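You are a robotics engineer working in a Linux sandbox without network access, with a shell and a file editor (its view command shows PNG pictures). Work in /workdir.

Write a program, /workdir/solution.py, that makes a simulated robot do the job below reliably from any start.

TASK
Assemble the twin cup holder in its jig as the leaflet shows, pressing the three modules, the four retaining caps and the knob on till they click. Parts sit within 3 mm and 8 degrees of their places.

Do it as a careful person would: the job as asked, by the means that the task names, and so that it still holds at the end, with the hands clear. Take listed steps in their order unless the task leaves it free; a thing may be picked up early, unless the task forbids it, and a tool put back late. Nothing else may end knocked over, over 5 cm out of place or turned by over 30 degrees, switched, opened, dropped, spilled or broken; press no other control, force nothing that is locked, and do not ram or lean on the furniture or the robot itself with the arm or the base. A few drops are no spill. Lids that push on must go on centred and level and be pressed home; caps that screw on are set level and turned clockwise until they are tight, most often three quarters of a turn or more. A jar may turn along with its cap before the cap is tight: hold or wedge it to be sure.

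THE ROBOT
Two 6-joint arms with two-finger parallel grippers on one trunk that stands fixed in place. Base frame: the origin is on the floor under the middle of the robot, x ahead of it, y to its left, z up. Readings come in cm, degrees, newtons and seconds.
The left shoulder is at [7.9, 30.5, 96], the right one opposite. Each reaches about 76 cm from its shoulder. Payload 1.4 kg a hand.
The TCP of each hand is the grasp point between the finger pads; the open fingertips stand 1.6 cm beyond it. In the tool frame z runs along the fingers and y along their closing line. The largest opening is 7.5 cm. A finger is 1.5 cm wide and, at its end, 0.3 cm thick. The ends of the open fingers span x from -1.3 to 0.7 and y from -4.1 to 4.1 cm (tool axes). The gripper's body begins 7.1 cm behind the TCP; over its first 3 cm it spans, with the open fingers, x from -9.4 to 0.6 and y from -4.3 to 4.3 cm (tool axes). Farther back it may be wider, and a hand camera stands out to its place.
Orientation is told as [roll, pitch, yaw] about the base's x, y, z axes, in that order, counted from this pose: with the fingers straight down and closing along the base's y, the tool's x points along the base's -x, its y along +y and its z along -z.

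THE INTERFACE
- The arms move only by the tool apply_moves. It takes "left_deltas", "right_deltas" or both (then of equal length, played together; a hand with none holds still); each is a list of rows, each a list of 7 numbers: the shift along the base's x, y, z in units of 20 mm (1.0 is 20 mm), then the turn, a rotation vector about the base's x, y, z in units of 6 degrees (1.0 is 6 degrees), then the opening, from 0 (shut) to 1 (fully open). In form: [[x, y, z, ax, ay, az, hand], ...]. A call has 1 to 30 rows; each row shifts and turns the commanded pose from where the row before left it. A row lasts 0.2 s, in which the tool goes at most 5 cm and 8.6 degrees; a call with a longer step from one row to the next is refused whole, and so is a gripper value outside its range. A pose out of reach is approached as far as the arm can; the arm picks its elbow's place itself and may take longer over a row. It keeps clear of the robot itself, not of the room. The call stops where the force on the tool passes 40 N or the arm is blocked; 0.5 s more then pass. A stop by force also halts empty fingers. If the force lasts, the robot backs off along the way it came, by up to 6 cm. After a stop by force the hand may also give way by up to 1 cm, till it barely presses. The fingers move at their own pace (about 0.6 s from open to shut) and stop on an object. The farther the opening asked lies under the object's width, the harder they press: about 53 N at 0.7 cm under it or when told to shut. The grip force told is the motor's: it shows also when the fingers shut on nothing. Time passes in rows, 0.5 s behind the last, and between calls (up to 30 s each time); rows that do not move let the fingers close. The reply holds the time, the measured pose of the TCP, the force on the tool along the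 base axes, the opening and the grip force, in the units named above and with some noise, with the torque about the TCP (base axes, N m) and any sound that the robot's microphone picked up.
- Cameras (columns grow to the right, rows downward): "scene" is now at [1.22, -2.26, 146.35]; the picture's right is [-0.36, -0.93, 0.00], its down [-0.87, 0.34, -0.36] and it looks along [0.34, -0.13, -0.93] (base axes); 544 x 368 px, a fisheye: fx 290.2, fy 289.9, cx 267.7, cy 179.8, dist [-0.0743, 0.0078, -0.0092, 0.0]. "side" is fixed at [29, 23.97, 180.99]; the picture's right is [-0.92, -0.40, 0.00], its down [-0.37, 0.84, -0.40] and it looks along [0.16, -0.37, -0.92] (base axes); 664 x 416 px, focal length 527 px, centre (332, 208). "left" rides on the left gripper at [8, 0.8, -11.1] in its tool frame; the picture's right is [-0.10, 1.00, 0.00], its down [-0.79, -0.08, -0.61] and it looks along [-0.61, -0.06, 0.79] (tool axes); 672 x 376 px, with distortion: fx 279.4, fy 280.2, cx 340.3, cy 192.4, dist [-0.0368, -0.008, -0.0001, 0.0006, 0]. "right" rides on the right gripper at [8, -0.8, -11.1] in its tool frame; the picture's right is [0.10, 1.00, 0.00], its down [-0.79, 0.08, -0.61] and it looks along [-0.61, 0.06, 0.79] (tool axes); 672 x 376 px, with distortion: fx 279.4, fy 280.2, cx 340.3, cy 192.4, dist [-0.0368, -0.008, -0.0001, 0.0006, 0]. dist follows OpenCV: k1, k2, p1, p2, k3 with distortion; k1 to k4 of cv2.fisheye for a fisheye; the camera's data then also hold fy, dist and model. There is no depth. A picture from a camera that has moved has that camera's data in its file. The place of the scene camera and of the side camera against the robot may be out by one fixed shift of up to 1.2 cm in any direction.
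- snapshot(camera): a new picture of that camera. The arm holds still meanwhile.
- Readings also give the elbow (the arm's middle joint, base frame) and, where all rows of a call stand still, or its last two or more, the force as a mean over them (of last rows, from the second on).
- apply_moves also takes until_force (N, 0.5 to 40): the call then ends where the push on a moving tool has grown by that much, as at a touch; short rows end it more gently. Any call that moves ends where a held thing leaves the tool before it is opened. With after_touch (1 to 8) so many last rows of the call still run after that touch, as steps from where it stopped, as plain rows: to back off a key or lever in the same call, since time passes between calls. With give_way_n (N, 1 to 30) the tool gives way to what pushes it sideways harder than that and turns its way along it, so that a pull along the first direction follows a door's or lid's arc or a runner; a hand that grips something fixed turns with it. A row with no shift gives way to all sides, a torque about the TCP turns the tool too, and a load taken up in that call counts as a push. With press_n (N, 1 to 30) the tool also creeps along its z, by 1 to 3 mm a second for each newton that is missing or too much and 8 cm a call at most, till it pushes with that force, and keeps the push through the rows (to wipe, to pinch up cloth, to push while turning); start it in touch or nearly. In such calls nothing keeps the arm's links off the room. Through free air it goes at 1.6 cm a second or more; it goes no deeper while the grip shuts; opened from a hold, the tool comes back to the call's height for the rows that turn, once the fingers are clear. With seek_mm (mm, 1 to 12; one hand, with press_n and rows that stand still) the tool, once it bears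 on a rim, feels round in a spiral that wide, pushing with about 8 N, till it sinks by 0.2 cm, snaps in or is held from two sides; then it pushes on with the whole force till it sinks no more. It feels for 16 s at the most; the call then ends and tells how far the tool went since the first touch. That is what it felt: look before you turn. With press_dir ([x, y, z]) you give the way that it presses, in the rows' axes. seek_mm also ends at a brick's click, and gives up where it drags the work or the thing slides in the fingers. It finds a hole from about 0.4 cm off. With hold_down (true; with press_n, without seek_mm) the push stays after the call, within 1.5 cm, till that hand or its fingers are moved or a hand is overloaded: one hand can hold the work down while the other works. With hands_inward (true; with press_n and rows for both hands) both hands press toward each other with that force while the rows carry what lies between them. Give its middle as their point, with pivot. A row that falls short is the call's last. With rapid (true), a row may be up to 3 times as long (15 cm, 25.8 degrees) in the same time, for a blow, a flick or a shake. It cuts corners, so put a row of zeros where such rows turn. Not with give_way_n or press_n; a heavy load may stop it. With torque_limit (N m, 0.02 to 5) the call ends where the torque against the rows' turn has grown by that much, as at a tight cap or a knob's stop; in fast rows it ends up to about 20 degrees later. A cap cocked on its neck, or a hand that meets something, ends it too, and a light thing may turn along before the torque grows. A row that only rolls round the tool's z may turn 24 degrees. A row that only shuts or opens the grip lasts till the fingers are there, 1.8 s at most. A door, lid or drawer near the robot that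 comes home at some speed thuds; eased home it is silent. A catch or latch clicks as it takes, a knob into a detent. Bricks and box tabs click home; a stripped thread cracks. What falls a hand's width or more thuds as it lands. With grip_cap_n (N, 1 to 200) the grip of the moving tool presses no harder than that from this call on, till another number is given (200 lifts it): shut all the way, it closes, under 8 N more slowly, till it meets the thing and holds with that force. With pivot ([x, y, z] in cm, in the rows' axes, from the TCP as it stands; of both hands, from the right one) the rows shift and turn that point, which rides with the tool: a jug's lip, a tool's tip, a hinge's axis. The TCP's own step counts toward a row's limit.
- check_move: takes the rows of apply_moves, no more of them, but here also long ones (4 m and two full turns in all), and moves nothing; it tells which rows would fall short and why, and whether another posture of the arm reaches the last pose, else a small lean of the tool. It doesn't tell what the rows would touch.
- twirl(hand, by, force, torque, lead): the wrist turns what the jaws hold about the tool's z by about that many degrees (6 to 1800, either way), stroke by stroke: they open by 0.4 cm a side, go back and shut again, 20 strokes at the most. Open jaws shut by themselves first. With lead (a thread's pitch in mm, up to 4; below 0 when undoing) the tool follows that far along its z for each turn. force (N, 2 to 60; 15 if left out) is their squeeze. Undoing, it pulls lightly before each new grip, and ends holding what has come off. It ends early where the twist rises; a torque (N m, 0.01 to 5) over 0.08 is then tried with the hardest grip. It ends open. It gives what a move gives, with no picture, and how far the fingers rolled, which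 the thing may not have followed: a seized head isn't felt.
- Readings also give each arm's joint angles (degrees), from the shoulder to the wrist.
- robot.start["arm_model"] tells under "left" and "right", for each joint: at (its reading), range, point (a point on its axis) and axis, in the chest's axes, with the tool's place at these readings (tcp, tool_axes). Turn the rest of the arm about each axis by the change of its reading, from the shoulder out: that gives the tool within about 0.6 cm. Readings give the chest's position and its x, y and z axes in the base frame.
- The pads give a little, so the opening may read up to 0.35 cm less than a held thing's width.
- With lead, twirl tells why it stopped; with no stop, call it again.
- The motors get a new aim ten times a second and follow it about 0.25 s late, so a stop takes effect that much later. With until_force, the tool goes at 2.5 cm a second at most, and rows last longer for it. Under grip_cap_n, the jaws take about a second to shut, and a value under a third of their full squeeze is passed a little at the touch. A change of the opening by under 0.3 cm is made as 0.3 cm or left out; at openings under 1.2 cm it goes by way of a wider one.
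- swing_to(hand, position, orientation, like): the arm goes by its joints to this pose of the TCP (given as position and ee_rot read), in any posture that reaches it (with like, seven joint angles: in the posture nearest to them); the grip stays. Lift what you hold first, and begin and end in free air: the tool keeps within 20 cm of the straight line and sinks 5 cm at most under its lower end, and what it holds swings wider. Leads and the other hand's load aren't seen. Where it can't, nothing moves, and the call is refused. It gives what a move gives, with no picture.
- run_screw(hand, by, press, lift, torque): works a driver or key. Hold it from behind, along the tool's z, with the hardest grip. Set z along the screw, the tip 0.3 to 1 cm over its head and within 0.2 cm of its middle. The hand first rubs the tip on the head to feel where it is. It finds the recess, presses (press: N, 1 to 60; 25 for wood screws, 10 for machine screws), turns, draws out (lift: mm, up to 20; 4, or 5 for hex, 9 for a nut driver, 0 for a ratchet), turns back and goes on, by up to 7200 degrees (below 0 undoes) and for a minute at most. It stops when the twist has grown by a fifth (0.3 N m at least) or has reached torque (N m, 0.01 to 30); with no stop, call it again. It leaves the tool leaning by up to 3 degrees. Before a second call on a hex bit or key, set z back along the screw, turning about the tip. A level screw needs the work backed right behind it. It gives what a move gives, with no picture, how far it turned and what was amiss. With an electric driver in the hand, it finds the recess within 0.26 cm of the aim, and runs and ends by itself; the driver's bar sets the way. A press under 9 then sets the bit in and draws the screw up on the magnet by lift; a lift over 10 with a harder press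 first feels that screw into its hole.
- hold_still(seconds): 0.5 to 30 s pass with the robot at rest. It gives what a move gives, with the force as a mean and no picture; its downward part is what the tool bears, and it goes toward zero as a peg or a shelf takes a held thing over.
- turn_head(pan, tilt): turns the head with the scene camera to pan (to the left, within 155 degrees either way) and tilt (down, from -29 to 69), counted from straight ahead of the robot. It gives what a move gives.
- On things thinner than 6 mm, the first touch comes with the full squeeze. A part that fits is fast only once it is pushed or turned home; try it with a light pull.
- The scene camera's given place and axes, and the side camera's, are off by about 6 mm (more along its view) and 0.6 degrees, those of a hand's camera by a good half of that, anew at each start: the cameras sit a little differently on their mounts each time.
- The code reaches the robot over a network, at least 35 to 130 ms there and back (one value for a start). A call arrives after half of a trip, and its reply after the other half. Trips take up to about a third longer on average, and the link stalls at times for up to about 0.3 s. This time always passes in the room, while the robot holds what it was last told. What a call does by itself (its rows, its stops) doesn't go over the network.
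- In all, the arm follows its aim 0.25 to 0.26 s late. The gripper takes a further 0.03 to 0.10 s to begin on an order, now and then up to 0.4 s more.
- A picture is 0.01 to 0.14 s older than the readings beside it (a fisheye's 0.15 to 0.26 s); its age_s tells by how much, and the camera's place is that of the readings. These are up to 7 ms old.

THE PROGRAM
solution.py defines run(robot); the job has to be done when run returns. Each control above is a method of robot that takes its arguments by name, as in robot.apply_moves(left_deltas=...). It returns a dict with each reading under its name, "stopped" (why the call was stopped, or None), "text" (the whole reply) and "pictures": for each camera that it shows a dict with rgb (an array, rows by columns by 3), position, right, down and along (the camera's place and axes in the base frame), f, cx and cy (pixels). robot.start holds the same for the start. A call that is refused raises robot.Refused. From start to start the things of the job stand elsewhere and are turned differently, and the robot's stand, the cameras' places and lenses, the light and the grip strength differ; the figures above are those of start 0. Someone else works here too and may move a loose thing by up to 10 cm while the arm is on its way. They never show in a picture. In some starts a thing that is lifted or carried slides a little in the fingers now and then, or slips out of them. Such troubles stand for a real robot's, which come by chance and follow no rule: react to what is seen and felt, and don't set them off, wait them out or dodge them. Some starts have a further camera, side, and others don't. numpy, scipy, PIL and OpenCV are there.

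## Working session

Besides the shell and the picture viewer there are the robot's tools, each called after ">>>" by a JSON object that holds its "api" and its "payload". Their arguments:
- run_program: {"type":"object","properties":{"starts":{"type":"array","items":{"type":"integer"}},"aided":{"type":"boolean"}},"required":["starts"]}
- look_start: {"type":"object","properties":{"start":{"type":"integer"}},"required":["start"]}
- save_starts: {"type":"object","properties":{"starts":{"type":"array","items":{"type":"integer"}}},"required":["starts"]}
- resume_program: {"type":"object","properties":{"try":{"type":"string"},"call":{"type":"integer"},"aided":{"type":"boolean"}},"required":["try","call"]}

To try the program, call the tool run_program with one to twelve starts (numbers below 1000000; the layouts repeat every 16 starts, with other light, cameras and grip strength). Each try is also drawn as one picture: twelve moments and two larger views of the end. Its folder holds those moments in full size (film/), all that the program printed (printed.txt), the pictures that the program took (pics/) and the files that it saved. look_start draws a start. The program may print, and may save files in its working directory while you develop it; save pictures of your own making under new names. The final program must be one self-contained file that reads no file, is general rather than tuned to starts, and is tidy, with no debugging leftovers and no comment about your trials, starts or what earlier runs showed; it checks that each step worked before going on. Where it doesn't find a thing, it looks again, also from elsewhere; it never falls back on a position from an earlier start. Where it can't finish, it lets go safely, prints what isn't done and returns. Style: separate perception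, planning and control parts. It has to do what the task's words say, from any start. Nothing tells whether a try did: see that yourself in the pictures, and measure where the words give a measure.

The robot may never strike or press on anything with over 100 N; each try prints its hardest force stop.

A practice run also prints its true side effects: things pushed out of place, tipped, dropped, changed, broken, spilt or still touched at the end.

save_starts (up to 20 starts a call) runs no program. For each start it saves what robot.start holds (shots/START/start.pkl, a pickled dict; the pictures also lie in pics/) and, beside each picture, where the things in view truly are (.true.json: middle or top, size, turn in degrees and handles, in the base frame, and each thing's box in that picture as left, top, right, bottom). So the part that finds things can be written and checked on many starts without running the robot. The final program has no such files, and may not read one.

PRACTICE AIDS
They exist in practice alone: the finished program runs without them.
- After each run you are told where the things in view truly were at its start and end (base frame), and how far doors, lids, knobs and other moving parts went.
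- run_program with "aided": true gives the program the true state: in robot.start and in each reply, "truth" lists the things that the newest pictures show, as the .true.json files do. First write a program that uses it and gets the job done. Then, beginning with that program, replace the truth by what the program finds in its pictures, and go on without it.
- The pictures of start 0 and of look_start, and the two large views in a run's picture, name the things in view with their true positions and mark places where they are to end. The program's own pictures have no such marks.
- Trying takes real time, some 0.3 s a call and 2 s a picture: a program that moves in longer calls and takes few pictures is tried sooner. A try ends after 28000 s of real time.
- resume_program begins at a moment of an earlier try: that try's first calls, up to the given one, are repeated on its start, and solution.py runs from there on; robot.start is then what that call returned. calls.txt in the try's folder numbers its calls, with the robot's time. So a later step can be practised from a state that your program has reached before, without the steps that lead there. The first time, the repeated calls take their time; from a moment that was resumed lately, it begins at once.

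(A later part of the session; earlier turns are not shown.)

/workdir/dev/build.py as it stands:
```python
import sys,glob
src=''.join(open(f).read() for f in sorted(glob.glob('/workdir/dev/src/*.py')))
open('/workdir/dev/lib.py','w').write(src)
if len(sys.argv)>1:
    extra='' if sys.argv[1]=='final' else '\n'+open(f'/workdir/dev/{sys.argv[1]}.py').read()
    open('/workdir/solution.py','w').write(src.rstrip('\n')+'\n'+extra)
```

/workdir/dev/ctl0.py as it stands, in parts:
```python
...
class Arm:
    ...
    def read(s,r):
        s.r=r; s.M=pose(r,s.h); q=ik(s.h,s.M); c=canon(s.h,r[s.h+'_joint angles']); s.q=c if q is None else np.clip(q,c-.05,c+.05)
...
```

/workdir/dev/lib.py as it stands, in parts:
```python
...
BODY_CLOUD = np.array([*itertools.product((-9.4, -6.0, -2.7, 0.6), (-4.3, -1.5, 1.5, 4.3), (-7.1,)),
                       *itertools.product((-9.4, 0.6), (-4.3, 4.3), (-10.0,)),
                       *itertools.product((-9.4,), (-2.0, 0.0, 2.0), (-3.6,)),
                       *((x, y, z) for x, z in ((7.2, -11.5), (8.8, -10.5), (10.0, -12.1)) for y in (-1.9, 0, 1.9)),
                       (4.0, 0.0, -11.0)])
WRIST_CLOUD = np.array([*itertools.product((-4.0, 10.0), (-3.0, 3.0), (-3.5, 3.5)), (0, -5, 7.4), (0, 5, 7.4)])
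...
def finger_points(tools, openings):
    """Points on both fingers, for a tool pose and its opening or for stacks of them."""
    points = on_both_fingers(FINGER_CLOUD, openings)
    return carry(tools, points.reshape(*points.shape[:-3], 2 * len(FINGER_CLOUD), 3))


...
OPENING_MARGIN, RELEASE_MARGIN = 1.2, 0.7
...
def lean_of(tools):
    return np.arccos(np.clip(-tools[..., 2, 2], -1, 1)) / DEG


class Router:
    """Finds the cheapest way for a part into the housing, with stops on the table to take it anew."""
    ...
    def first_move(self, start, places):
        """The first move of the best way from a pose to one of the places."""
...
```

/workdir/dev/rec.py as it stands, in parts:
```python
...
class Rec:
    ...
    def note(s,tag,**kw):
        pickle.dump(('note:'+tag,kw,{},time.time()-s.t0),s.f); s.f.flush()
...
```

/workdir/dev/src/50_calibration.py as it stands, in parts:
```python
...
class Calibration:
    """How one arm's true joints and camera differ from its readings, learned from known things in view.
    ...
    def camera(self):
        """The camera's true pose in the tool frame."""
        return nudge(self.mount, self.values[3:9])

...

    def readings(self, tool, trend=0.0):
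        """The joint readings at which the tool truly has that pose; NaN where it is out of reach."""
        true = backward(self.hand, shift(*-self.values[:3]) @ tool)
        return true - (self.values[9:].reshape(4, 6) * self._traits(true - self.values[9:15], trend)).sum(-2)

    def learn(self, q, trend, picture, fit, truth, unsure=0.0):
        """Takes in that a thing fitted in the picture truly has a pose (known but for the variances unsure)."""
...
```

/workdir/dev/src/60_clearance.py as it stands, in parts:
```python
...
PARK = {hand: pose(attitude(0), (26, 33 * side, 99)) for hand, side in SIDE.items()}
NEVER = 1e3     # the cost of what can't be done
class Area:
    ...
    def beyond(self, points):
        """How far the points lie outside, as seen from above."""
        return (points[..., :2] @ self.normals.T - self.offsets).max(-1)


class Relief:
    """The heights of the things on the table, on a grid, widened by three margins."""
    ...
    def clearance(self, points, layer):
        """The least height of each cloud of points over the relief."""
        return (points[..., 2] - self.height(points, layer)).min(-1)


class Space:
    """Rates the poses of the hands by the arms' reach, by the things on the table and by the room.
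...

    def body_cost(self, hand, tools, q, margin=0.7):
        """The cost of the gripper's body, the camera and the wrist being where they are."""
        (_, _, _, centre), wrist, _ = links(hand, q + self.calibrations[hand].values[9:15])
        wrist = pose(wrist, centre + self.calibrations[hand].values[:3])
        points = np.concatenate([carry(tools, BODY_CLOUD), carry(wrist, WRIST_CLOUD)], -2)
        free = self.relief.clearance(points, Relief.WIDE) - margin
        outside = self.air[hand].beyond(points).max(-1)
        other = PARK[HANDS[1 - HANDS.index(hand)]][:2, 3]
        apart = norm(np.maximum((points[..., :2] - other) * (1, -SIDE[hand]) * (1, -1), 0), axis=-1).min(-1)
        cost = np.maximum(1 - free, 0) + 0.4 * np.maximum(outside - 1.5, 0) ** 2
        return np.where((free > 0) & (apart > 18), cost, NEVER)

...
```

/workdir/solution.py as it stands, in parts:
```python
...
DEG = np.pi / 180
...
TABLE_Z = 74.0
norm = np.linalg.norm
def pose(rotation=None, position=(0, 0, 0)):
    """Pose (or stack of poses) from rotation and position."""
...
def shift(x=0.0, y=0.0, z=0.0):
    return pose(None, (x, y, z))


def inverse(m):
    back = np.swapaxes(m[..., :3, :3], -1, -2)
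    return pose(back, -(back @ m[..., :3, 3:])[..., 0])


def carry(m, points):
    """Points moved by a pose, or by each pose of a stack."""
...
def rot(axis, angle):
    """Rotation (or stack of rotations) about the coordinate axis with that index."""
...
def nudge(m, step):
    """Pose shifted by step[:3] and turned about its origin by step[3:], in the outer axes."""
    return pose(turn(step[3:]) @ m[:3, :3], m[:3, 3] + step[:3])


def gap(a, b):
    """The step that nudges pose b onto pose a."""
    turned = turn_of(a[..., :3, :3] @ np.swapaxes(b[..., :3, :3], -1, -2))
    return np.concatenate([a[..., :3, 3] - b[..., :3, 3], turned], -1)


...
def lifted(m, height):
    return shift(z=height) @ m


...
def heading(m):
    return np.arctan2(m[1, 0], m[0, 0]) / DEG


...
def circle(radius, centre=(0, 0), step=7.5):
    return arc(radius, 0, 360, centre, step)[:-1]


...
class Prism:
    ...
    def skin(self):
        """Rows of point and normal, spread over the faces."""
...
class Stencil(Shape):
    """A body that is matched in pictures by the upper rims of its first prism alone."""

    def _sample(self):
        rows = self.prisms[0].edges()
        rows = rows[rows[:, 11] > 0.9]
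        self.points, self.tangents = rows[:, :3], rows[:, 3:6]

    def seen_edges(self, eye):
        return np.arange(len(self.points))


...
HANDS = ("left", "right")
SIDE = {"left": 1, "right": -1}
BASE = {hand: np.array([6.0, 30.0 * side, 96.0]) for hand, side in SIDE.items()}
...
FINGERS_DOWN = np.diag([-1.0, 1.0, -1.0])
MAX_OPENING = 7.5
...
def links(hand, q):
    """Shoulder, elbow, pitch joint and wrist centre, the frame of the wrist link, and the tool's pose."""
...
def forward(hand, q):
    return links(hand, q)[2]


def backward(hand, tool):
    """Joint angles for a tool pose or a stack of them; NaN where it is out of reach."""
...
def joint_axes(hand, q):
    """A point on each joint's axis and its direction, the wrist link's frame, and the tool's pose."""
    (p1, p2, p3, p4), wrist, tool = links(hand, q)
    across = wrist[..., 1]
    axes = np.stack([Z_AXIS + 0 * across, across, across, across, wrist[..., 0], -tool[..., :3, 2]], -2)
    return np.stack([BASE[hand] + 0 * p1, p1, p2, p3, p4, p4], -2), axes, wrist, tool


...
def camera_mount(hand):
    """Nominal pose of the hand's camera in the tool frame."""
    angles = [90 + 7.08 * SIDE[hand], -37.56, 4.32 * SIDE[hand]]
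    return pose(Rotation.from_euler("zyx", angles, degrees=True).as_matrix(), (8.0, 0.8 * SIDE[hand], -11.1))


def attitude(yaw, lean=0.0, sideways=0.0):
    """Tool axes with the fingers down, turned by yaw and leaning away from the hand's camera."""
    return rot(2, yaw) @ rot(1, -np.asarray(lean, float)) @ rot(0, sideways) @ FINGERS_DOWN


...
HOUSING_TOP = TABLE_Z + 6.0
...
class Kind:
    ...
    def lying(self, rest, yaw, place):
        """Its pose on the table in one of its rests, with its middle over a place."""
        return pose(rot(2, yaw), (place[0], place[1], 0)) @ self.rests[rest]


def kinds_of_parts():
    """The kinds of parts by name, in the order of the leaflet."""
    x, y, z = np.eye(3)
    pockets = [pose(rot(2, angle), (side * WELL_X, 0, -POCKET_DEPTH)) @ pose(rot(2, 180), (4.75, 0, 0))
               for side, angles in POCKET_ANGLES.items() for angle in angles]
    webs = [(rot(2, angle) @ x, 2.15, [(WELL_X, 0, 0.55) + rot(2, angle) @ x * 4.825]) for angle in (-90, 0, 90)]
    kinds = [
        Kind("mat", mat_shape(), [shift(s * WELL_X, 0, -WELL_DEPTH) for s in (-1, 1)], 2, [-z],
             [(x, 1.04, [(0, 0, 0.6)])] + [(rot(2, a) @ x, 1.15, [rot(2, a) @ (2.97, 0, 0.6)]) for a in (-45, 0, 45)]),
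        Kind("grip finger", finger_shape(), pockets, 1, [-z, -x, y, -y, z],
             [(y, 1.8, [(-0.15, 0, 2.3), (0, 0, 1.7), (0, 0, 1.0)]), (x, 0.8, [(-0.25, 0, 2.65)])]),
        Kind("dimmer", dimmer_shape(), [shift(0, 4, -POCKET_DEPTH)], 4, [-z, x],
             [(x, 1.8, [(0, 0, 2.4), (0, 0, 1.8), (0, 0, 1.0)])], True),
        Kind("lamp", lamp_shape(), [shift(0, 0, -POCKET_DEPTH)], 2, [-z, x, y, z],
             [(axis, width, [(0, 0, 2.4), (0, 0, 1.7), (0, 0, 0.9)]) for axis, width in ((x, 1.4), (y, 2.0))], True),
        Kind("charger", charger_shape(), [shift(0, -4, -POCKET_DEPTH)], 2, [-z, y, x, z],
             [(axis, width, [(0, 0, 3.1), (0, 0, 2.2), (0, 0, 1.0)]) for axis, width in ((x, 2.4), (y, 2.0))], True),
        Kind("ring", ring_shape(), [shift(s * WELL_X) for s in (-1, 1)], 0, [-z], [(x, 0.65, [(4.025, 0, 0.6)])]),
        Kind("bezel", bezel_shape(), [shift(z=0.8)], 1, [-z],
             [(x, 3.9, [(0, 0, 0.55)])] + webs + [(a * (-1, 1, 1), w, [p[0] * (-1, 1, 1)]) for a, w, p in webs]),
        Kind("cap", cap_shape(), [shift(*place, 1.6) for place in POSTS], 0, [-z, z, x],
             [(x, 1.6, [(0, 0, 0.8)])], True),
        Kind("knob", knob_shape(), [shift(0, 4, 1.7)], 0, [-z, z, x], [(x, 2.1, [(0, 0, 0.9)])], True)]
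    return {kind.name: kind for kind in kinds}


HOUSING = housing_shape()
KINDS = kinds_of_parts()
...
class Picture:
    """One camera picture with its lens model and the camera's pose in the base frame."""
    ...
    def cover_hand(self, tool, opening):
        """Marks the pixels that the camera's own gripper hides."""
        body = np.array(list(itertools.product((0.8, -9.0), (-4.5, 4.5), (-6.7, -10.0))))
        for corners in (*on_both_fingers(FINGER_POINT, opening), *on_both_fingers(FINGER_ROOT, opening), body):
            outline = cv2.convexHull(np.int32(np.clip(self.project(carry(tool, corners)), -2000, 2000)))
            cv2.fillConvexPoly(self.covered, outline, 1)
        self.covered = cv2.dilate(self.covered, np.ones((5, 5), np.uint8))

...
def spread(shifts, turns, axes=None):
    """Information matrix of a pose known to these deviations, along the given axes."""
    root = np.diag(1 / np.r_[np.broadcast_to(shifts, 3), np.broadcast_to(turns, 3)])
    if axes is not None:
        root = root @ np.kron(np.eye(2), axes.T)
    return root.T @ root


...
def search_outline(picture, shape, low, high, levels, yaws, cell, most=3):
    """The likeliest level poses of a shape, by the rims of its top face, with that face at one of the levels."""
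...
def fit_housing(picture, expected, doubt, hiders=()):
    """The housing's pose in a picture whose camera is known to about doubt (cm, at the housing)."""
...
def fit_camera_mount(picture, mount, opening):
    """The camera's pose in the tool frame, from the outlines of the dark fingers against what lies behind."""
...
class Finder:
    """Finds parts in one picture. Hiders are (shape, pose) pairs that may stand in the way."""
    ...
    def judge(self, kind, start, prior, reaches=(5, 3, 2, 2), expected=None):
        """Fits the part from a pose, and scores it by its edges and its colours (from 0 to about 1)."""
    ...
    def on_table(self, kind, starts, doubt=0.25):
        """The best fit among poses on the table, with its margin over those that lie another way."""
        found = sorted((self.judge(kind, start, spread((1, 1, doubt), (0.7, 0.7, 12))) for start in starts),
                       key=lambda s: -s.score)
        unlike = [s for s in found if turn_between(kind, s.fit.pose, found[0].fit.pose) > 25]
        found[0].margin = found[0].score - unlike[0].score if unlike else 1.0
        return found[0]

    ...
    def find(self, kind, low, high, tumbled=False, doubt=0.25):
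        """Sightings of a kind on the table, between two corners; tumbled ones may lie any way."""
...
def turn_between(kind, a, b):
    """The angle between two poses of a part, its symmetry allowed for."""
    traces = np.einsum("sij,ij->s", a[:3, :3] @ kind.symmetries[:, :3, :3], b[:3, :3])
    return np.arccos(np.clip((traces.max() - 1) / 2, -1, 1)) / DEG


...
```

```bash
cd /workdir/dev; cat > src/55_world.py <<'E'
# ======================================================================================
# Perception: what is known of the job
# ======================================================================================

@dataclass(eq=False)
class Part:
    kind: Kind
    pose: np.ndarray
    place: int = None       # the index of its place in the housing, once it is there

    @property
    def middle(self):
        return carry(self.pose, self.kind.shape.centre)


class World:
    """The housing's pose, the parts found so far, and the ground that they take up."""

    def __init__(self, housing):
        self.housing, self.parts = housing, []
        self.ground = carry(housing, HOUSING.vertices)[:, :2]

    def add(self, part):
        self.parts.append(part)
        points = np.vstack([self.ground, carry(part.pose, part.kind.shape.vertices)[:, :2]])
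        self.ground = cv2.convexHull(np.float32(points))[:, 0]

    def bodies(self, without=None):
        return [(HOUSING, self.housing)] + [(p.kind.shape, p.pose) for p in self.parts if p is not without]

    def fitted(self, without=None):
        """The parts in the housing that may hide some of its top face."""
        return [(p.kind.shape, p.pose) for p in self.parts
                if p.place is not None and p is not without and p.kind.name != "mat"]

    def free_places(self, kind):
        taken = {p.place for p in self.parts if p.kind is kind}
        return [k for k in range(len(kind.places)) if k not in taken]


E
cat > src/64_paths.py <<'E'
# ======================================================================================
# Planning: paths
# ======================================================================================

def straight(start, end, spacing=1.0):
    """Poses along a straight way, without its start."""
    step = gap(end, start)
    count = int(max(norm(step[:3]), norm(step[3:]) / 3) / spacing) + 1
    return np.array([nudge(start, step * k / count) for k in range(1, count + 1)])


def transit(space, hand, start, end, opening, load=np.zeros((0, 3))):
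    """Joint waypoints between two tool poses: up, across at the least safe height, and down.

    The load is a cloud of points in the tool frame.
    """
    calibration = space.calibrations[hand]
    cloud = np.vstack([finger_points(np.eye(4), opening), load])

    def upward(tool, height):
        return calibration.readings(np.array([tool, *straight(tool, lifted(tool, max(height - tool[2, 3], 0)), 2.0)]))

    def risks(q):
        tools = calibration.rough_tools(q)
        points = np.concatenate([carry(tools, cloud), space.body_points(hand, tools, q)], -2)
        return space.relief.clearance(points, Relief.WIDE), space.air[hand].beyond(points).max(-1)

    azimuths = [calibration.readings(tool)[0] for tool in (start, end)]
    stops = [[]] + [[np.r_[azimuth, 10, 100, 70, 0, 0]] for azimuth in (np.mean(azimuths), *azimuths)]
    ways = []
    for height, via in itertools.product(min(start[2, 3], end[2, 3]) + np.arange(0, 22, 2.0), stops):
        up, down = upward(start, height), upward(end, height)[::-1]
        corners = [up[-1], *via, down[0]]
        across = np.concatenate([np.linspace(a, b, int(np.abs(b - a).max() / 1.5) + 3)
                                 for a, b in zip(corners, corners[1:])])
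        free, outside = risks(across)
        span = norm(np.ptp(calibration.rough_tools(across)[:, :3, 3], axis=0))
        shortfall = (max(0.0, min(2.2, 0.5 + span / 4) - free.min())
                     + max(0.0, outside.max() - max(2.5, outside[0] + 1, outside[-1] + 1)))
        ways.append((shortfall, [*up[1:], *via, *down]))
        if not shortfall:
            break
    return min(ways, key=lambda way: way[0])[1]


E
python - <<'E'
p='src/50_calibration.py'; s=open(p).read()
s=s.replace('''    def readings(self, tool, trend=0.0):
        """The joint readings at which the tool truly has that pose; NaN where it is out of reach."""
        true = backward(self.hand, shift(*-self.values[:3]) @ tool)
''','''    def rough_tools(self, q):
        return shift(*self.values[:3]) @ forward(self.hand, q + self.values[9:15])

    def readings(self, tool, trend=0.0):
        """The joint readings at which the tool truly has that pose, or comes nearest to it."""
        true = backward(self.hand, shift(*-self.values[:3]) @ tool, least_bend=10.0)
''')
open(p,'w').write(s)
p='src/60_clearance.py'; s=open(p).read()
s=s.replace('''    def body_cost(self, hand, tools, q, margin=0.7):
        """The cost of the gripper's body, the camera and the wrist being where they are."""
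        (_, _, _, centre), wrist, _ = links(hand, q + self.calibrations[hand].values[9:15])
        wrist = pose(wrist, centre + self.calibrations[hand].values[:3])
        points = np.concatenate([carry(tools, BODY_CLOUD), carry(wrist, WRIST_CLOUD)], -2)
''','''    def body_points(self, hand, tools, q):
        """Points on the gripper's body, the camera and the wrist."""
        (_, _, _, centre), wrist, _ = links(hand, q + self.calibrations[hand].values[9:15])
        wrist = pose(wrist, centre + self.calibrations[hand].values[:3])
        return np.concatenate([carry(tools, BODY_CLOUD), carry(wrist, WRIST_CLOUD)], -2)

    def body_cost(self, hand, tools, q, margin=0.7):
        points = self.body_points(hand, tools, q)
''')
open(p,'w').write(s)
E
cat > src/70_arm.py <<'E'
# ======================================================================================
# Control: one arm
# ======================================================================================

class Halted(Exception):
    """A move was stopped before its end."""


class Arm:
    """Moves one arm by its joints, aiming past each target by what the joint's friction holds back."""

    def __init__(self, robot, hand):
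        self.robot, self.hand = robot, hand
        self.grip, self.trend = MAX_OPENING, np.zeros(6)
        self.friction = np.array([0.37, 1.6, 1.0, 0.85, 0.7, 0.75])
        self.droop, self.lessons = np.array([0.0, -0.3, 0.0, -0.12, 0.0, 0.05]), np.zeros(6)
        self.reply = self.q = self.width = self.aim = None
        self.heard = []
        self._read(robot.start)
        mount = fit_camera_mount(Picture(robot.start["pictures"][hand]), camera_mount(hand), self.width)
        self.calibration = Calibration(hand, mount)

    @property
    def tool(self):
        return self.calibration.tool(self.q, self.trend)

    def _read(self, reply):
        """Takes the joint angles from a reply, refined by the finer figures of the tool's pose."""
        side, angles = SIDE[self.hand], reply[self.hand + "_joint angles"]
        q = np.array([-side * angles[0], angles[1], angles[3], angles[4], side * (angles[5] - 90), side * angles[6]])
        rotation = Rotation.from_euler("xyz", reply[self.hand + "_ee_rot"], degrees=True).as_matrix() @ FINGERS_DOWN
        points, axes, _, tool = joint_axes(self.hand, q)
        scale = np.repeat([3.0, 1.0], 3)
        slopes = np.c_[np.cross(axes, tool[:3, 3] - points) * DEG, axes] * scale
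        error = gap(pose(rotation, reply[self.hand + "_position"]), tool) * scale
        q = q + np.linalg.solve(slopes @ slopes.T + np.eye(6), slopes @ error)
        if self.q is not None:
            self.trend = np.clip(self.trend + np.where(np.abs(q - self.q) > 0.1, (q - self.q) / 0.2, 0), -1, 1)
        self.reply, self.q, self.width = reply, q, reply[self.hand + "_width"]

    def take_over(self):
        """Sets the robot's commanded pose to where the arm is, so that it is known from here on."""
        self.aim = self.q + self.droop
        tool = forward(self.hand, self.aim)
        angles = Rotation.from_matrix(tool[:3, :3] @ FINGERS_DOWN).as_euler("xyz", degrees=True)
        self._read(self.robot.swing_to(hand=self.hand, position=tool[:3, 3].tolist(), orientation=angles.tolist(),
                                       like=list(self.reply[self.hand + "_joint angles"])))

    def send(self, aims, **options):
        """Commands the joint aims, one a row."""
        rows = []
        for aim in aims:
            step = gap(forward(self.hand, aim), forward(self.hand, self.aim))
            count = int(max(norm(step[:3]) / 4.9, norm(step[3:]) / 8.5)) + 1
            rows += [[*(step / count / np.repeat([2, 6], 3)).tolist(), self.grip / MAX_OPENING]] * count
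            self.aim = aim
        for first in range(0, len(rows), 30):
            self._read(self.robot.apply_moves(**{self.hand + "_deltas": rows[first:first + 30]}, **options))
            if self.reply["stopped"]:
                reason = self.reply["stopped"]
                self.take_over()
                raise Halted(reason)

    def aims_for(self, targets):
        """The aims that draw the joints through the targets; a joint at rest is left in balance."""
        here, aims = self.q, []
        drag = np.zeros(6)
        for target in targets:
            moving = np.abs(target - here) > 0.02
            drag = np.where(moving, np.sign(target - here), drag)
            here = np.where(moving, target, here)
            aims.append(here + self.droop + drag * self.friction)
        return aims

    def follow(self, targets, rest=1, free=True):
        """Runs through the joint targets, one a row, and rests for some rows. In free air it learns the friction."""
        start, aims = self.q, self.aims_for(targets)
        self.send(aims + aims[-1:] * rest)
        if free and rest:
            lead = self.aim - targets[-1] - self.droop
            path = np.array([start, *targets])
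            run = np.sign(lead) * (targets[-1] - path)
            clear = (run.max(0) > 1.0) & (run.min(0) > -0.02) & (np.abs(lead) > 0.1)
            rate = clear * np.maximum(1 / (4 + self.lessons), 0.06)
            short = np.clip(targets[-1] - self.q, -0.6, 0.6)
            self.friction, self.droop = self.friction + rate * short * np.sign(lead), self.droop + rate * short
            self.lessons += clear

    def glide(self, waypoints, rest=1, pace=1.0, free=True):
        """Moves smoothly through the joint waypoints."""
        path = np.array([self.q, *waypoints])
        tools = forward(self.hand, path)
        steps = gap(tools[1:], tools[:-1])
        rows = np.max([norm(steps[:, :3], axis=1) / 4, norm(steps[:, 3:], axis=1) / 7,
                       np.abs(np.diff(path, axis=0)).max(1) / 7], axis=0) / pace
        marks = np.r_[0, np.cumsum(rows + 1e-6)]
        count = int(marks[-1] + min(2.0, 2 * marks[-1])) + 1
        speed = np.minimum(np.minimum(np.arange(1, count + 1), np.arange(count, 0, -1)), 3)
        places = np.cumsum(speed) / speed.sum() * marks[-1]
        self.follow(np.stack([np.interp(places, marks, joint) for joint in path.T], 1), rest, free)

    def readings_for(self, tools):
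        """The joint readings along a way of tool poses, with the play that the way takes up."""
        rough = self.calibration.readings(tools, self.trend)
        trend = np.clip(self.trend + (rough - self.calibration.readings(self.tool, self.trend)) / 0.2, -1, 1)
        return self.calibration.readings(tools, trend)

    def slide(self, tool, pace=0.3, free=True):
        """Moves the tool straight to a pose."""
        self.glide(self.readings_for(straight(self.tool, tool)), 1, pace, free)

    def set_grip(self, opening):
        self.grip = float(np.clip(opening, 0, MAX_OPENING))
        self.send([self.aim])

    def relax(self):
        """Takes all push out of the arm, without moving it."""
        self.send([self.q + self.droop])

    def look(self):
        """A picture from the hand's camera, placed by the calibration."""
        picture = Picture(self.robot.snapshot(camera=self.hand)["pictures"][self.hand])
        self.place(picture)
        picture.cover_hand(self.tool, self.width)
        return picture

    def place(self, picture):
        picture.pose = self.tool @ self.calibration.camera()


E
cat > xh.py <<'E'
# ---- experiment harness (development only)
import sys,time,pickle,traceback; sys.path.insert(0,'/workdir/dev'); import rec
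np.set_printoptions(precision=2,suppress=True,linewidth=170)
LOG=open('out.txt','a')
def log(*a): print(*a,file=LOG,flush=True)
def kind_of(n):
    for k in ('knob','mat','ring','finger','bezel','charger','lamp','dimmer','cap'):
        if k in n: return 'grip finger' if k=='finger' else k
def startup(robot,hands=HANDS,views=5):
    arms={h:Arm(robot,h) for h in HANDS}; first={}; rng=np.random.default_rng(1)
    for h,a in arms.items():
        p=Picture(robot.start['pictures'][h]); a.place(p); p.cover_hand(a.tool,a.width)
        F=search_outline(p,HOUSING,(25,-55),(80,40),HOUSING_TOP+np.array([-2,0,2]),np.arange(-110,-69,4),.3)
        f=max((fit_housing(p,w,1.5) for v,w in F[:2]),key=lambda f:f.support); first[h]=(p,f)
    good=[f for p,f in first.values() if f.support>.7]
    H=pose(rot(2,np.mean([heading(f.pose) for f in good])),np.r_[np.mean([f.pose[:2,3] for f in good],0),HOUSING_TOP])
    for h,a in arms.items():
        p,f=first[h]
        if f.support>.7:
            for k in range(2): a.calibration.views=[]; a.calibration.learn(a.q,a.trend,p,f,H)
        a.take_over(); a.grip=3.; a.glide([a.calibration.readings(PARK[h])])
    robot.note('H',H=H)
    for h in hands:
        a=arms[h]; az=-SIDE[h]*22
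        for yaw,lean,x,y,z in [(0,15,0,0,11),(65,10,-6,0,8),(-20,35,5,3,8),(-70,10,0,-2,8),(10,-10,0,-3,9)][:views]:
            a.glide([a.calibration.readings(pose(attitude(az+yaw,lean),carry(H,[x,y,z])))]); p=a.look(); f=fit_housing(p,H,1.0)
            if f.support>.7 and f.count>200: a.calibration.learn(a.q,a.trend,p,f,H)
            log(h,'cal',round(f.support,2),f.count,gap(f.pose,H))
        a.glide([a.calibration.readings(pose(attitude(0,15),(44,20*SIDE[h],96))),a.calibration.readings(PARK[h])])
    world=World(H)
    for k,c,yaw,size in pickle.load(open('/workdir/dev/lay.pkl','rb'))[int(__import__('os').getcwd().split('start')[-1])%16][1]:
        K=KINDS[kind_of(k)]; world.add(Part(K,K.lying(1 if K.name in('dimmer','lamp','charger') else 0,yaw,c)))
    return arms,world
def space_of(arms,world,part=None):
    return Space(Relief(world.bodies(part)),np.vstack([world.ground,world.housing[:2,3]+circle(20,step=30)]),{h:a.calibration for h,a in arms.items()})
def travel(arms,world,a,T,part=None,held=None,opening=None):
    load=np.zeros((0,3)) if held is None else carry(held,part.kind.shape.skin[::5])
    if opening is not None: a.grip=opening
    a.glide(transit(space_of(arms,world,part if held is not None else None),a.hand,a.tool,T,max(a.width,a.grip),load))
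def dump(robot,tag,p,**kw):
    robot.note('fit',what=tag,pose=p.pose,covered=np.packbits(p.covered),**kw)
def locate(robot,world,a,part,wide=False):
    p=a.look(); f=Finder(p,world.bodies(part)); K=part.kind; c=part.middle[:2]
    s=f.on_table(K,[part.pose])
    if wide or s.score<.6:
        S=f.find(K,c-2.5-K.shape.radius*0,c+2.5)
        if S: s=S[0]
    dump(robot,'locate',p,bodies=[(K.name,s.fit.pose)]); log('locate',K.name,round(s.score,2),round(s.margin,2),gap(s.fit.pose,part.pose))
    return s
def in_hand(p,a,part,held,loose=1.):
    T=a.tool; f=Finder(p); prior=spread(np.array([.2,.05,.2])*loose,np.array([2,5,2])*loose,T[:3,:3])
    s=f.judge(part.kind,T@held,prior,(6,4,3,2,2)); return s
def pick(robot,arms,world,part,places):
    for tries in range(3):
        m=Router(part.kind,space_of(arms,world,part),world.ground,world.housing).first_move(part.pose,places)
        if m.cost>=NEVER: log('no plan'); return None
        a=arms[m.hand]; old=part.pose
        for o in arms.values():
            if o is not a and norm(o.tool[:3,3]-PARK[o.hand][:3,3])>4: travel(arms,world,o,PARK[o.hand])
        T=part.pose@m.grasp; up=max(4.5,carry(part.pose,part.kind.shape.vertices)[:,2].max()-TABLE_Z+3)
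        travel(arms,world,a,lifted(T,up),opening=m.width+OPENING_MARGIN)
        s=locate(robot,world,a,part,tries==0); new=s.fit.pose
        like=new@part.kind.symmetries; new=like[np.argmax(np.einsum('sij,ij->s',like[:,:3,:3],old[:3,:3]))]
        if not part.kind.folds: new=pose(old[:3,:3],new[:3,3])
        part.pose=lifted(new,TABLE_Z-carry(new,part.kind.shape.vertices)[:,2].min()); g=gap(part.pose,old)
        if norm(g[:3])<1.5 and norm(g[3:])<12: break
    T=part.pose@m.grasp
    a.slide(lifted(T,1.8)); e0=gap(T,a.tool); a.slide(T,.15,False); e=gap(T,a.tool); log('pick',m.hand,'lean',round(lean_of(T)),'cost',round(m.cost,1),'place',m.place,e0,e)
    held=inverse(a.tool)@part.pose; nominal=inverse(m.grasp)
    a.set_grip(0); log('grip',a.width,m.width,a.reply[a.hand+'_finger_force'],gap(T,a.tool))
    held=pose(nominal[:3,:3],[held[0,3],nominal[1,3],held[2,3]])
    a.slide(lifted(a.tool,4),.4); p=a.look(); s=in_hand(p,a,part,held); dump(robot,'held',p,bodies=[(part.kind.name,s.fit.pose)])
    new=inverse(a.tool)@s.fit.pose; log('held',round(s.score,2),s.fit.count,a.width,gap(new,held))
    return a,m,new
E
cat > exp_pick.py <<'E'
exec(open('/workdir/dev/xh.py').read())
def run(robot):
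    robot=rec.Rec(robot); arms,world=startup(robot,['right']); H=world.housing
    K=KINDS['grip finger']; part=min((p for p in world.parts if p.kind is K),key=lambda p:abs(norm(p.middle[:2]-BASE['right'][:2])-42))
    a,m,held=pick(robot,arms,world,part,world.free_places(K)); goal=m.goal
    travel(arms,world,a,lifted(goal,K.entry+1.2)@inverse(held),part,held)
    def look():
        global off
        p=a.look(); s=in_hand(p,a,part,held,.5); f=fit_housing(p,H,.3,[(K.shape,s.fit.pose)]+world.fitted()); T=a.tool
        dump(robot,'hover',p,bodies=[(K.name,s.fit.pose),('H',f.pose)]); new=inverse(T)@s.fit.pose
        log('  look',round(s.score,2),round(f.support,2),f.count,'H',gap(f.pose,H),'held',gap(new,held),'rel',gap(inverse(goal)@H@inverse(f.pose)@s.fit.pose,np.eye(4)))
        return new,f.pose@inverse(H)
    rel=lambda: gap(inverse(off@goal)@a.tool@held,np.eye(4))
    rng=np.random.default_rng(0)
    for trial in range(7):
        held,off=look(); e=np.r_[rng.normal(0,.08,2)*(trial>1),0]
        a.slide(shift(*e)@lifted(off@goal,K.entry+.3)@inverse(held),.1); log('trial',trial,rel()); t=a.reply['t']
        r=robot.apply_moves(**{a.hand+'_deltas':[[0,0,0,0,0,0,0]]*3},press_n=(3,6,10)[trial%3],press_dir=[0,0,-1],seek_mm=3); a._read(r); log(' seek',round(a.reply['t']-t,1),r['stopped'],rel(),r['text'][:300] if trial<3 else '')
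        a.take_over(); log(' sync',rel(),a.reply['t']-t); held,off=look()
        a.slide(lifted(off@goal,K.entry+1.2)@inverse(held),.2,False)
    log(a.friction,a.droop)
E
python build.py exp_pick; python -c "import ast;ast.parse(open('/workdir/solution.py').read())"
```

```text
(no output)
```

>>> {"api": "run_program", "payload": {"starts": [0,10], "aided": true}}

```text
start 0: the program ran to its end; ended at 214 s after 68 calls; force stops 0; side effects: ch grip0 is still touched; picture: runs/012_start0/film.png
truly, at the start (base frame, cm): blue well mat middle [41.3, 3.1, 74.4], turned 157.0 degrees; white light ring middle [59.1, 2.6, 74.4], turned 18.0 degrees; blue well mat middle [44.0, 15.5, 74.4], turned 63.0 degrees; white light ring middle [65.6, -39.3, 74.4], turned 86.0 degrees; orange grip finger middle [38.9, -21.6, 75.4], turned 28.0 degrees; orange grip finger middle [69.2, 7.1, 75.4], turned 62.0 degrees; orange grip finger middle [51.4, 11.9, 75.4], turned -92.0 degrees; orange grip finger middle [70.3, -1.2, 75.4], turned 152.0 degrees; orange grip finger middle [50.3, 7.5, 75.4], turned -14.0 degrees; orange grip finger middle [62.9, 13.5, 75.4], turned 179.0 degrees; black trim bezel middle [67.0, -17.5, 74.4], turned -90.0 degrees; black charger module middle [55.8, -44.2, 75.0], turned 15.0 degrees; yellow lamp module middle [47.7, -41.3, 74.7], turned -141.0 degrees; green dimmer module middle [38.2, -29.1, 74.9], turned -49.0 degrees; silver dimmer knob middle [35.8, -34.9, 74.7], turned -1.0 degrees; white retaining cap middle [35.6, -39.1, 74.6], turned 57.0 degrees
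truly, at the end (base frame, cm): blue well mat middle [41.3, 3.1, 74.4], turned 157.0 degrees; white light ring middle [59.1, 2.6, 74.4], turned 18.0 degrees; blue well mat middle [44.0, 15.5, 74.4], turned 63.0 degrees; white light ring middle [65.6, -39.3, 74.4], turned 86.0 degrees; orange grip finger middle [50.6, -27.5, 82.8], turned -89.0 degrees; orange grip finger middle [69.2, 7.1, 75.4], turned 62.0 degrees; orange grip finger middle [51.4, 11.9, 75.4], turned -92.0 degrees; orange grip finger middle [70.3, -1.2, 75.4], turned 152.0 degrees; orange grip finger middle [50.3, 7.5, 75.4], turned -14.0 degrees; orange grip finger middle [62.9, 13.5, 75.4], turned 179.0 degrees; black trim bezel middle [67.0, -17.5, 74.4], turned -90.0 degrees; black charger module middle [55.8, -44.2, 75.0], turned 15.0 degrees; yellow lamp module middle [47.7, -41.3, 74.7], turned -141.0 degrees; green dimmer module middle [38.2, -29.1, 74.9], turned -49.0 degrees; silver dimmer knob middle [35.8, -34.9, 74.7], turned -1.0 degrees; white retaining cap middle [35.6, -39.1, 74.6], turned 57.0 degrees

start 10: the program ran to its end; ended at 206 s after 67 calls; force stops 0; side effects: ch grip3 is still touched; picture: runs/012_start10/film.png
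truly, at the start (base frame, cm): blue well mat middle [47.5, 2.4, 74.4], turned 110.0 degrees; white light ring middle [68.3, -4.7, 74.4], turned -99.0 degrees; blue well mat middle [57.3, -2.5, 74.4], turned -90.0 degrees; white light ring middle [71.4, -43.2, 74.4], turned -94.0 degrees; orange grip finger middle [39.7, 4.2, 75.4], turned -148.0 degrees; orange grip finger middle [42.1, -6.3, 75.4], turned 132.0 degrees; orange grip finger middle [65.4, 9.3, 75.4], turned -82.0 degrees; orange grip finger middle [36.3, -1.3, 75.4], turned 26.0 degrees; orange grip finger middle [50.5, 12.4, 75.4], turned 178.0 degrees; orange grip finger middle [35.2, 11.0, 75.4], turned -127.0 degrees; black trim bezel middle [68.7, -22.8, 74.4], turned -91.0 degrees; black charger module middle [46.7, -44.4, 75.0], turned 113.0 degrees; yellow lamp module middle [62.2, -40.2, 74.7], turned -171.0 degrees; green dimmer module middle [41.7, -50.8, 74.9], turned -10.0 degrees; silver dimmer knob middle [38.0, -41.1, 74.7], turned 168.0 degrees; white retaining cap middle [60.7, -55.3, 74.6], turned 118.0 degrees
truly, at the end (base frame, cm): blue well mat middle [47.5, 2.4, 74.4], turned 110.0 degrees; white light ring middle [68.3, -4.7, 74.4], turned -99.0 degrees; blue well mat middle [57.3, -2.5, 74.4], turned -90.0 degrees; white light ring middle [71.4, -43.2, 74.4], turned -94.0 degrees; orange grip finger middle [39.7, 4.2, 75.4], turned -148.0 degrees; orange grip finger middle [42.1, -6.3, 75.4], turned 132.0 degrees; orange grip finger middle [65.4, 9.3, 75.4], turned -82.0 degrees; orange grip finger middle [50.4, -12.7, 82.6], turned 88.0 degrees; orange grip finger middle [50.5, 12.4, 75.4], turned 178.0 degrees; orange grip finger middle [35.2, 11.0, 75.4], turned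 -127.0 degrees; black trim bezel middle [68.7, -22.8, 74.4], turned -91.0 degrees; black charger module middle [46.7, -44.4, 75.0], turned 113.0 degrees; yellow lamp module middle [62.2, -40.2, 74.7], turned -171.0 degrees; green dimmer module middle [41.7, -50.8, 74.9], turned -10.0 degrees; silver dimmer knob middle [38.0, -41.1, 74.7], turned 168.0 degrees; white retaining cap middle [60.7, -55.3, 74.6], turned 118.0 degrees
```

```bash
cd /workdir/runs; cat 012_start0/out.txt; grep -v cal 012_start10/out.txt | cut -c1-170
```

```text
right cal 0.98 553 [ 0.97  0.91 -0.25  0.48 -2.85 -2.59]
right cal 0.98 332 [-0.19  0.12 -0.08  0.14  0.2  -0.09]
right cal 0.97 408 [-0.06 -0.09  0.21  0.01 -0.17  0.04]
right cal 0.98 553 [ 0.14  0.01 -0.02 -0.07 -0.2  -0.07]
right cal 0.95 557 [-0.02  0.09  0.12 -0.12  0.66  0.08]
locate grip finger 0.85 0.43 [   0.63    0.13   -0.14    0.39    0.71 -179.33]
locate grip finger 0.81 1.0 [-0.01  0.   -0.09  0.26 -0.46  0.35]
pick right lean 11 cost 0.6 place 3 [ 0.18  0.08 -1.6   0.31 -0.33 -0.1 ] [ 0.07  0.05  0.04 -0.06 -0.05  0.12]
grip 1.71 1.8 53.0 [ 0.08  0.06  0.07 -0.14 -0.11  0.17]
held 0.21 76 1.71 [ 0.02 -0.02 -0.06  0.32 -1.76 -0.63]
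  look 0.83 0.99 225 H [ 0.2  -0.15 -0.14 -0.64 -0.22  0.07] held [-0.03  0.    0.03 -0.61 -1.71 -0.93] rel [ 0.14  0.37  3.21 -0.05  1.23  1.06]
trial 0 [-0.13 -0.02  2.4  -0.01  0.04 -0.01]
 seek 18.0 None [-0.01 -0.34  1.89 -2.93 -0.51 -1.55] t: 62.9
left_position: [26.4, 32.9, 99.06]
left_ee_rot: [-0.1, 0.7, 0.2]
left_wrist_force: [2.2, 0.4, 0.7]
left_mean force: [1.79, 0.66, 0.87]
left_ft_torque: [0.01, 0.06, -0.03]
left_width: 3.04
left_finger_force: 0.0
left_joint angles: [-6.8, -4.2, 0.0, 106.4, 78.6, 89.9, -6.6]
left_elbow: [6.09, 
 sync [-0.   -0.4   1.97 -3.09 -0.51 -1.59] 18.700000000000003
  look 0.92 0.98 213 H [ 0.08 -0.08 -0.24 -0.61 -0.02  0.53] held [-0.01  0.01 -0.    0.01 -0.39  0.43] rel [-0.08 -0.44  2.09 -3.31 -0.08 -2.47]
  look 0.83 0.98 220 H [ 0.09 -0.14 -0.15 -0.73 -0.09  0.46] held [-0.01 -0.    0.02  0.41  0.03  0.69] rel [-0.09  0.07  3.12  0.4  -0.14 -0.79]
trial 1 [-0.08  0.14  2.06  0.4   0.05  0.09]
 seek 13.0 stopped in row 3 (right hand): it sank and bears again, or is held from two sides; the commanded pose is now the measured one [-0.07 -0.01  0.82 -0.88  0.06  1.17] t: 80.9
left_position: [26.35, 32.91, 99.04]
left_ee_rot: [-0.1, 0.8, 0.2]
left_wrist_force: [-0.2, 0.3, 0.7]
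left_mean force: [1.41, 0.59, 0.73]
left_ft_torque: [0.03, -0.05, -0.01]
left_width: 3.04
left_finger_force: 0.0
left_joint angles: [-6.8, -4.2, 0.0, 106.5, 78.6, 90.0, -6.6]
left_elbow: [6.
 sync [-0.04 -0.    0.86 -0.87  0.05  1.19] 13.699999999999989
  look 0.62 0.98 214 H [ 0.13 -0.06 -0.02 -0.52 -0.31  0.13] held [ 0.01 -0.03  0.01 -0.42  0.43 -0.92] rel [-0.1   0.01  0.76 -0.97 -0.17  2.48]
  look 0.68 0.54 215 H [ 0.53 -0.18  0.2  -6.4   1.73 -1.64] held [-0.08 -0.01  0.   -0.1  -1.78 -0.15] rel [ 0.05  0.26  1.09 -1.51 -3.35  2.59]
trial 2 [ 0.22  0.52  1.69  0.93 -0.13  1.23]
 seek 19.3 None [ 0.01 -0.35  0.12 -2.05  0.67  1.5 ] t: 106.4
left_position: [26.35, 32.9, 99.04]
left_ee_rot: [-0.1, 0.8, 0.2]
left_wrist_force: [-0.5, -0.1, 0.3]
left_mean force: [0.03, 0.1, 0.05]
left_ft_torque: [0.0, 0.06, -0.02]
left_width: 3.04
left_finger_force: 0.1
left_joint angles: [-6.8, -4.2, 0.0, 106.5, 78.6, 90.0, -6.6]
left_elbow: [6.09
 sync [ 0.04 -0.34  0.33 -2.18  0.71  1.84] 20.10000000000001
  look 0.64 0.52 360 H [  0.58 -11.44   0.64   0.34   7.75  -0.86] held [0.01 0.02 0.01 1.01 0.35 1.07] rel [11.17 -0.1   1.05 -7.29  7.02 -0.47]
  look 0.9 0.0 0 H [0. 0. 0. 0. 0. 0.] held [ 0.06  0.   -0.02 -0.25  0.7  -0.11] rel [-11.36  -0.16   4.06   7.27  -0.98  -0.57]
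trial 3 [ 0.   -0.18  2.01  0.39 -0.05 -0.61]
 seek 17.9 None [-0.08 -0.28  1.84 -4.24 -0.39  0.09] 
 sync [-0.02 -0.3   1.95 -4.32 -0.49  0.16] 18.700000000000003
  look 0.82 0.98 214 H [ 0.16 -0.17 -0.22 -0.68 -0.    0.25] held [ 0.01  0.   -0.02 -0.04  0.14 -0.11] rel [ 0.16 -0.09  2.06 -4.35 -1.28 -0.  ]
  look 0.89 0.99 222 H [ 0.2  -0.18 -0.12 -0.53 -0.14  0.14] held [0.   0.01 0.01 0.28 0.3  0.81] rel [-0.2   0.02  3.2   0.34 -0.06 -1.06]
trial 4 [-0.2   0.05  2.32  0.08 -0.04  0.08]
 seek 18.6 None [-0.12 -0.05  0.68 -1.51 -0.19  0.99] 
 sync [-0.13 -0.1   0.8  -1.57 -0.27  0.93] 19.5
  look 0.62 0.99 216 H [ 0.16 -0.21 -0.14 -0.71 -0.12  0.62] held [ 0.01 -0.    0.02  0.19  0.53  0.17] rel [-0.09 -0.04  0.76 -1.41 -0.98  0.27]
  look 0.64 0.26 219 H [-0.04  0.08 -0.24 -1.2   0.18  0.01] held [-0.01  0.    0.02 -0.01  0.13  0.18] rel [-0.17 -0.14  2.64  0.06 -0.4  -0.06]
trial 5 [-0.09 -0.09  2.18 -0.14  0.23 -0.33]
 seek 19.3 None [-0.2  -0.27  0.49 -2.89  0.61 -0.7 ] 
 sync [-0.28 -0.3   0.71 -2.95  0.65 -0.7 ] 20.100000000000023
  look 0.61 0.98 218 H [ 0.15 -0.09 -0.19 -0.42 -0.03  0.28] held [-0.02 -0.01  0.02  0.1  -0.18  0.16] rel [-0.14 -0.05  0.79 -2.66  1.61 -1.13]
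  look 0.92 0.99 223 H [ 0.12 -0.09 -0.11 -0.57 -0.17  0.54] held [-0.03  0.01  0.03 -0.21 -0.26 -0.16] rel [-0.02 -0.02  3.15  0.06  0.19  0.11]
trial 6 [-0.04  0.02  2.38  0.09  0.19 -0.01]
 seek 17.5 None [ 0.16  0.1   1.74 -0.75 -0.61 -0.86] 
 sync [ 0.11  0.1   1.81 -0.8  -0.55 -0.92] 18.299999999999983
  look 0.89 0.99 216 H [ 0.06  0.02 -0.26 -0.66  0.07  0.64] held [ 0.02 -0.   -0.03  0.08 -0.06 -0.22] rel [ 0.02  0.07  1.96 -0.94 -0.58 -0.82]
[0.39 1.5  1.   0.95 0.63 0.86] [-0.02 -0.11 -0.21 -0.   -0.07 -0.04]
locate grip finger 0.78 0.3 [  1.88   1.4   -0.14  -0.64  -0.94 179.06]
locate grip finger 0.86 1.0 [-0.11  0.04 -0.09  0.33 -0.37  0.06]
pick right lean 11 cost 0.6 place 1 [-0.04 -0.   -1.87 -0.02  0.12 -0.01] [ 0.05 -0.1  -0.06 -0.17 -0.04  0.35]
grip 1.71 1.8 52.1 [ 0.04 -0.11 -0.06 -0.18 -0.01  0.29]
held 0.45 75 1.71 [-0.03  0.04  0.03 -0.2  -1.23  0.01]
  look 0.42 0.96 223 H [-0.05  0.14 -0.03  0.04 -0.1   0.13] held [ 0.03 -0.    0.    0.05  1.01 -0.16] rel [ 0.07  0.29  3.22  0.24 -1.   -0.09]
trial 0 [-0.07 -0.04  1.92 -0.1  -0.1   0.25]
 seek 18.8 None [-0.37  0.01  0.56  2.09  1.77  0.03] t: 64.0
left_position: [25.89, 32.83, 99.13]
left_ee_rot: [-0.1, -1.6, 0.1]
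left_wrist_force: [1.4, 0.6, 0.7]
left_mean force: [1.2, 0.53, 0.71]
left_ft_torque: [0.05, 0.01, -0.04]
left_width: 3.03
left_finger_force: 0.0
left_joint angles: [-6.9, -7.4, 0.0, 108.6, 77.2, 89.7, -6.8]
left_elbow: [4.6,
 sync [-0.31  0.05  0.66  2.15  1.78 -0.07] 19.5
  look 0.23 0.93 216 H [-0.14  0.19 -0.11  0.    0.09 -0.4 ] held [ 0.11  0.02 -0.04  0.52  1.63  0.53] rel [-0.16  0.03  0.76  2.74  0.22 -0.19]
  look 0.46 0.97 220 H [-0.1   0.1  -0.03  0.05 -0.04 -0.5 ] held [-0.04 -0.02 -0.02 -0.35 -1.08 -0.82] rel [ 0.   -0.16  3.22 -0.32  1.    1.15]
trial 1 [ 0.02  0.19  2.47  0.28  0.28 -0.27]
 seek 17.8 None [ 0.18  0.3   1.62  2.34  0.61 -0.22] t: 87.2
left_position: [25.86, 32.83, 99.11]
left_ee_rot: [-0.2, -1.6, 0.1]
left_wrist_force: [0.1, 0.2, 1.0]
left_mean force: [0.92, 0.39, 0.52]
left_ft_torque: [-0.01, 0.03, -0.04]
left_width: 3.03
left_finger_force: 0.0
left_joint angles: [-6.9, -7.4, 0.0, 108.7, 77.1, 89.6, -6.8]
left_elbow: [4.
 sync [ 0.12  0.34  1.8   2.46  0.7  -0.32] 18.599999999999994
  look 0.33 0.96 211 H [-0.11 -0.09 -0.15  0.2   0.13 -0.69] held [ 0.05 -0.01 -0.05  0.33 -0.2  -0.94] rel [-0.02  0.32  1.93  3.12  0.73  0.74]
  look 0.35 0.95 220 H [-0.07 -0.01 -0.03  0.1  -0.04 -0.66] held [-0.01 -0.01 -0.03  0.21 -0.66 -0.02] rel [ 0.08 -0.29  3.29 -0.2   0.62 -0.19]
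trial 2 [-0.06  0.4   2.54  0.73  0.15 -0.35]
 seek 18.3 None [-0.33  0.97  1.66  4.14  0.62 -1.23] t: 110.6
left_position: [25.85, 32.81, 99.1]
left_ee_rot: [-0.2, -1.6, 0.2]
left_wrist_force: [-0.1, -0.3, 0.6]
left_mean force: [0.73, 0.34, 0.36]
left_ft_torque: [0.01, 0.02, -0.02]
left_width: 3.03
left_finger_force: 0.1
left_joint angles: [-6.9, -7.5, 0.0, 108.8, 77.1, 89.6, -6.7]
left_elbow: [4
 sync [-0.32  1.02  1.88  4.31  0.62 -1.34] 19.10000000000001
  look 0.33 0.96 214 H [-0.14  0.13 -0.15  0.19  0.2  -0.49] held [-0.02  0.01 -0.03 -0.13 -0.68 -0.46] rel [-0.2   1.11  2.02  4.53  1.19 -1.01]
  look 0.48 0.93 219 H [-0.09  0.18 -0.01  0.09 -0.05 -0.47] held [ 0.01 -0.01  0.03  0.02  0.36 -0.3 ] rel [ 0.02 -0.13  3.27 -0.25 -0.23  0.37]
trial 3 [-0.11  0.09  2.36 -0.08  0.09 -0.05]
 seek 17.6 None [-0.22  0.13  1.76  0.37  1.02 -1.19] 
 sync [-0.22  0.15  1.87  0.49  1.   -1.2 ] 18.400000000000006
  look 0.33 0.96 214 H [-0.11  0.16 -0.13  0.01  0.07 -0.35] held [ 0.01 -0.   -0.03 -0.05 -0.25  0.16] rel [-0.22  0.2   2.03  0.54  1.33 -1.47]
  look 0.4 0.96 220 H [-0.15  0.05 -0.17 -0.07  0.26 -0.54] held [ 0.02 -0.01 -0.01  0.36 -0.02  0.03] rel [ 0.14 -0.07  3.13  0.44 -0.2   0.02]
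trial 4 [ 0.09 -0.18  2.29 -0.07 -0.11  0.27]
 seek 17.8 None [-0.03  0.    1.91  1.44  0.69  0.17] 
 sync [ 0.04  0.07  2.05  1.59  0.68 -0.04] 18.599999999999994
  look 0.27 0.94 212 H [-0.13  0.04 -0.14  0.05  0.14 -0.57] held [ 0.04 -0.   -0.04  0.25  0.48  0.14] rel [ 0.07  0.04  2.04  1.68  0.07 -0.19]
  look 0.42 0.95 218 H [-0.09  0.08 -0.02  0.02  0.01 -0.55] held [-0.02 -0.    0.01  0.11 -0.08  0.43] rel [-0.03 -0.2   3.23 -0.09  0.05 -0.11]
trial 5 [-0.09  0.12  2.62  0.62  0.18 -0.04]
 seek 18.6 None [-0.06  0.04  0.74  0.29 -0.07 -0.08] 
 sync [-0.11 -0.01  0.86  0.21 -0.01 -0.06] 19.400000000000006
  look 0.15 0.93 212 H [-0.11  0.13 -0.05  0.14 -0.01 -0.52] held [ 0.04  0.01  0.02 -0.28  1.1   0.31] rel [-0.02  0.01  0.85 -0.16 -1.24 -0.32]
  look 0.33 0.99 215 H [-0.12  0.05  0.01  0.04  0.07 -0.28] held [-0.01 -0.01 -0.01 -0.13 -0.49 -0.07] rel [ 0.09 -0.19  2.64 -0.96 -0.03  0.08]
trial 6 [ 0.27 -0.28  2.06 -0.35 -0.33 -0.45]
 seek 18.0 None [ 0.31 -0.13  1.78  2.59  0.74 -0.17] 
 sync [ 0.27 -0.13  1.93  2.64  0.84 -0.12] 18.80000000000001
  look 0.35 0.94 210 H [-0.15  0.04 -0.15  0.21  0.14 -0.47] held [ 0.01  0.01 -0.04  0.03 -0.28 -0.2 ] rel [ 0.28 -0.14  2.09  2.78  0.95  0.26]
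[0.34 1.44 0.84 0.77 0.86 0.72] [-0.02 -0.17 -0.07  0.04 -0.05 -0.04]
```

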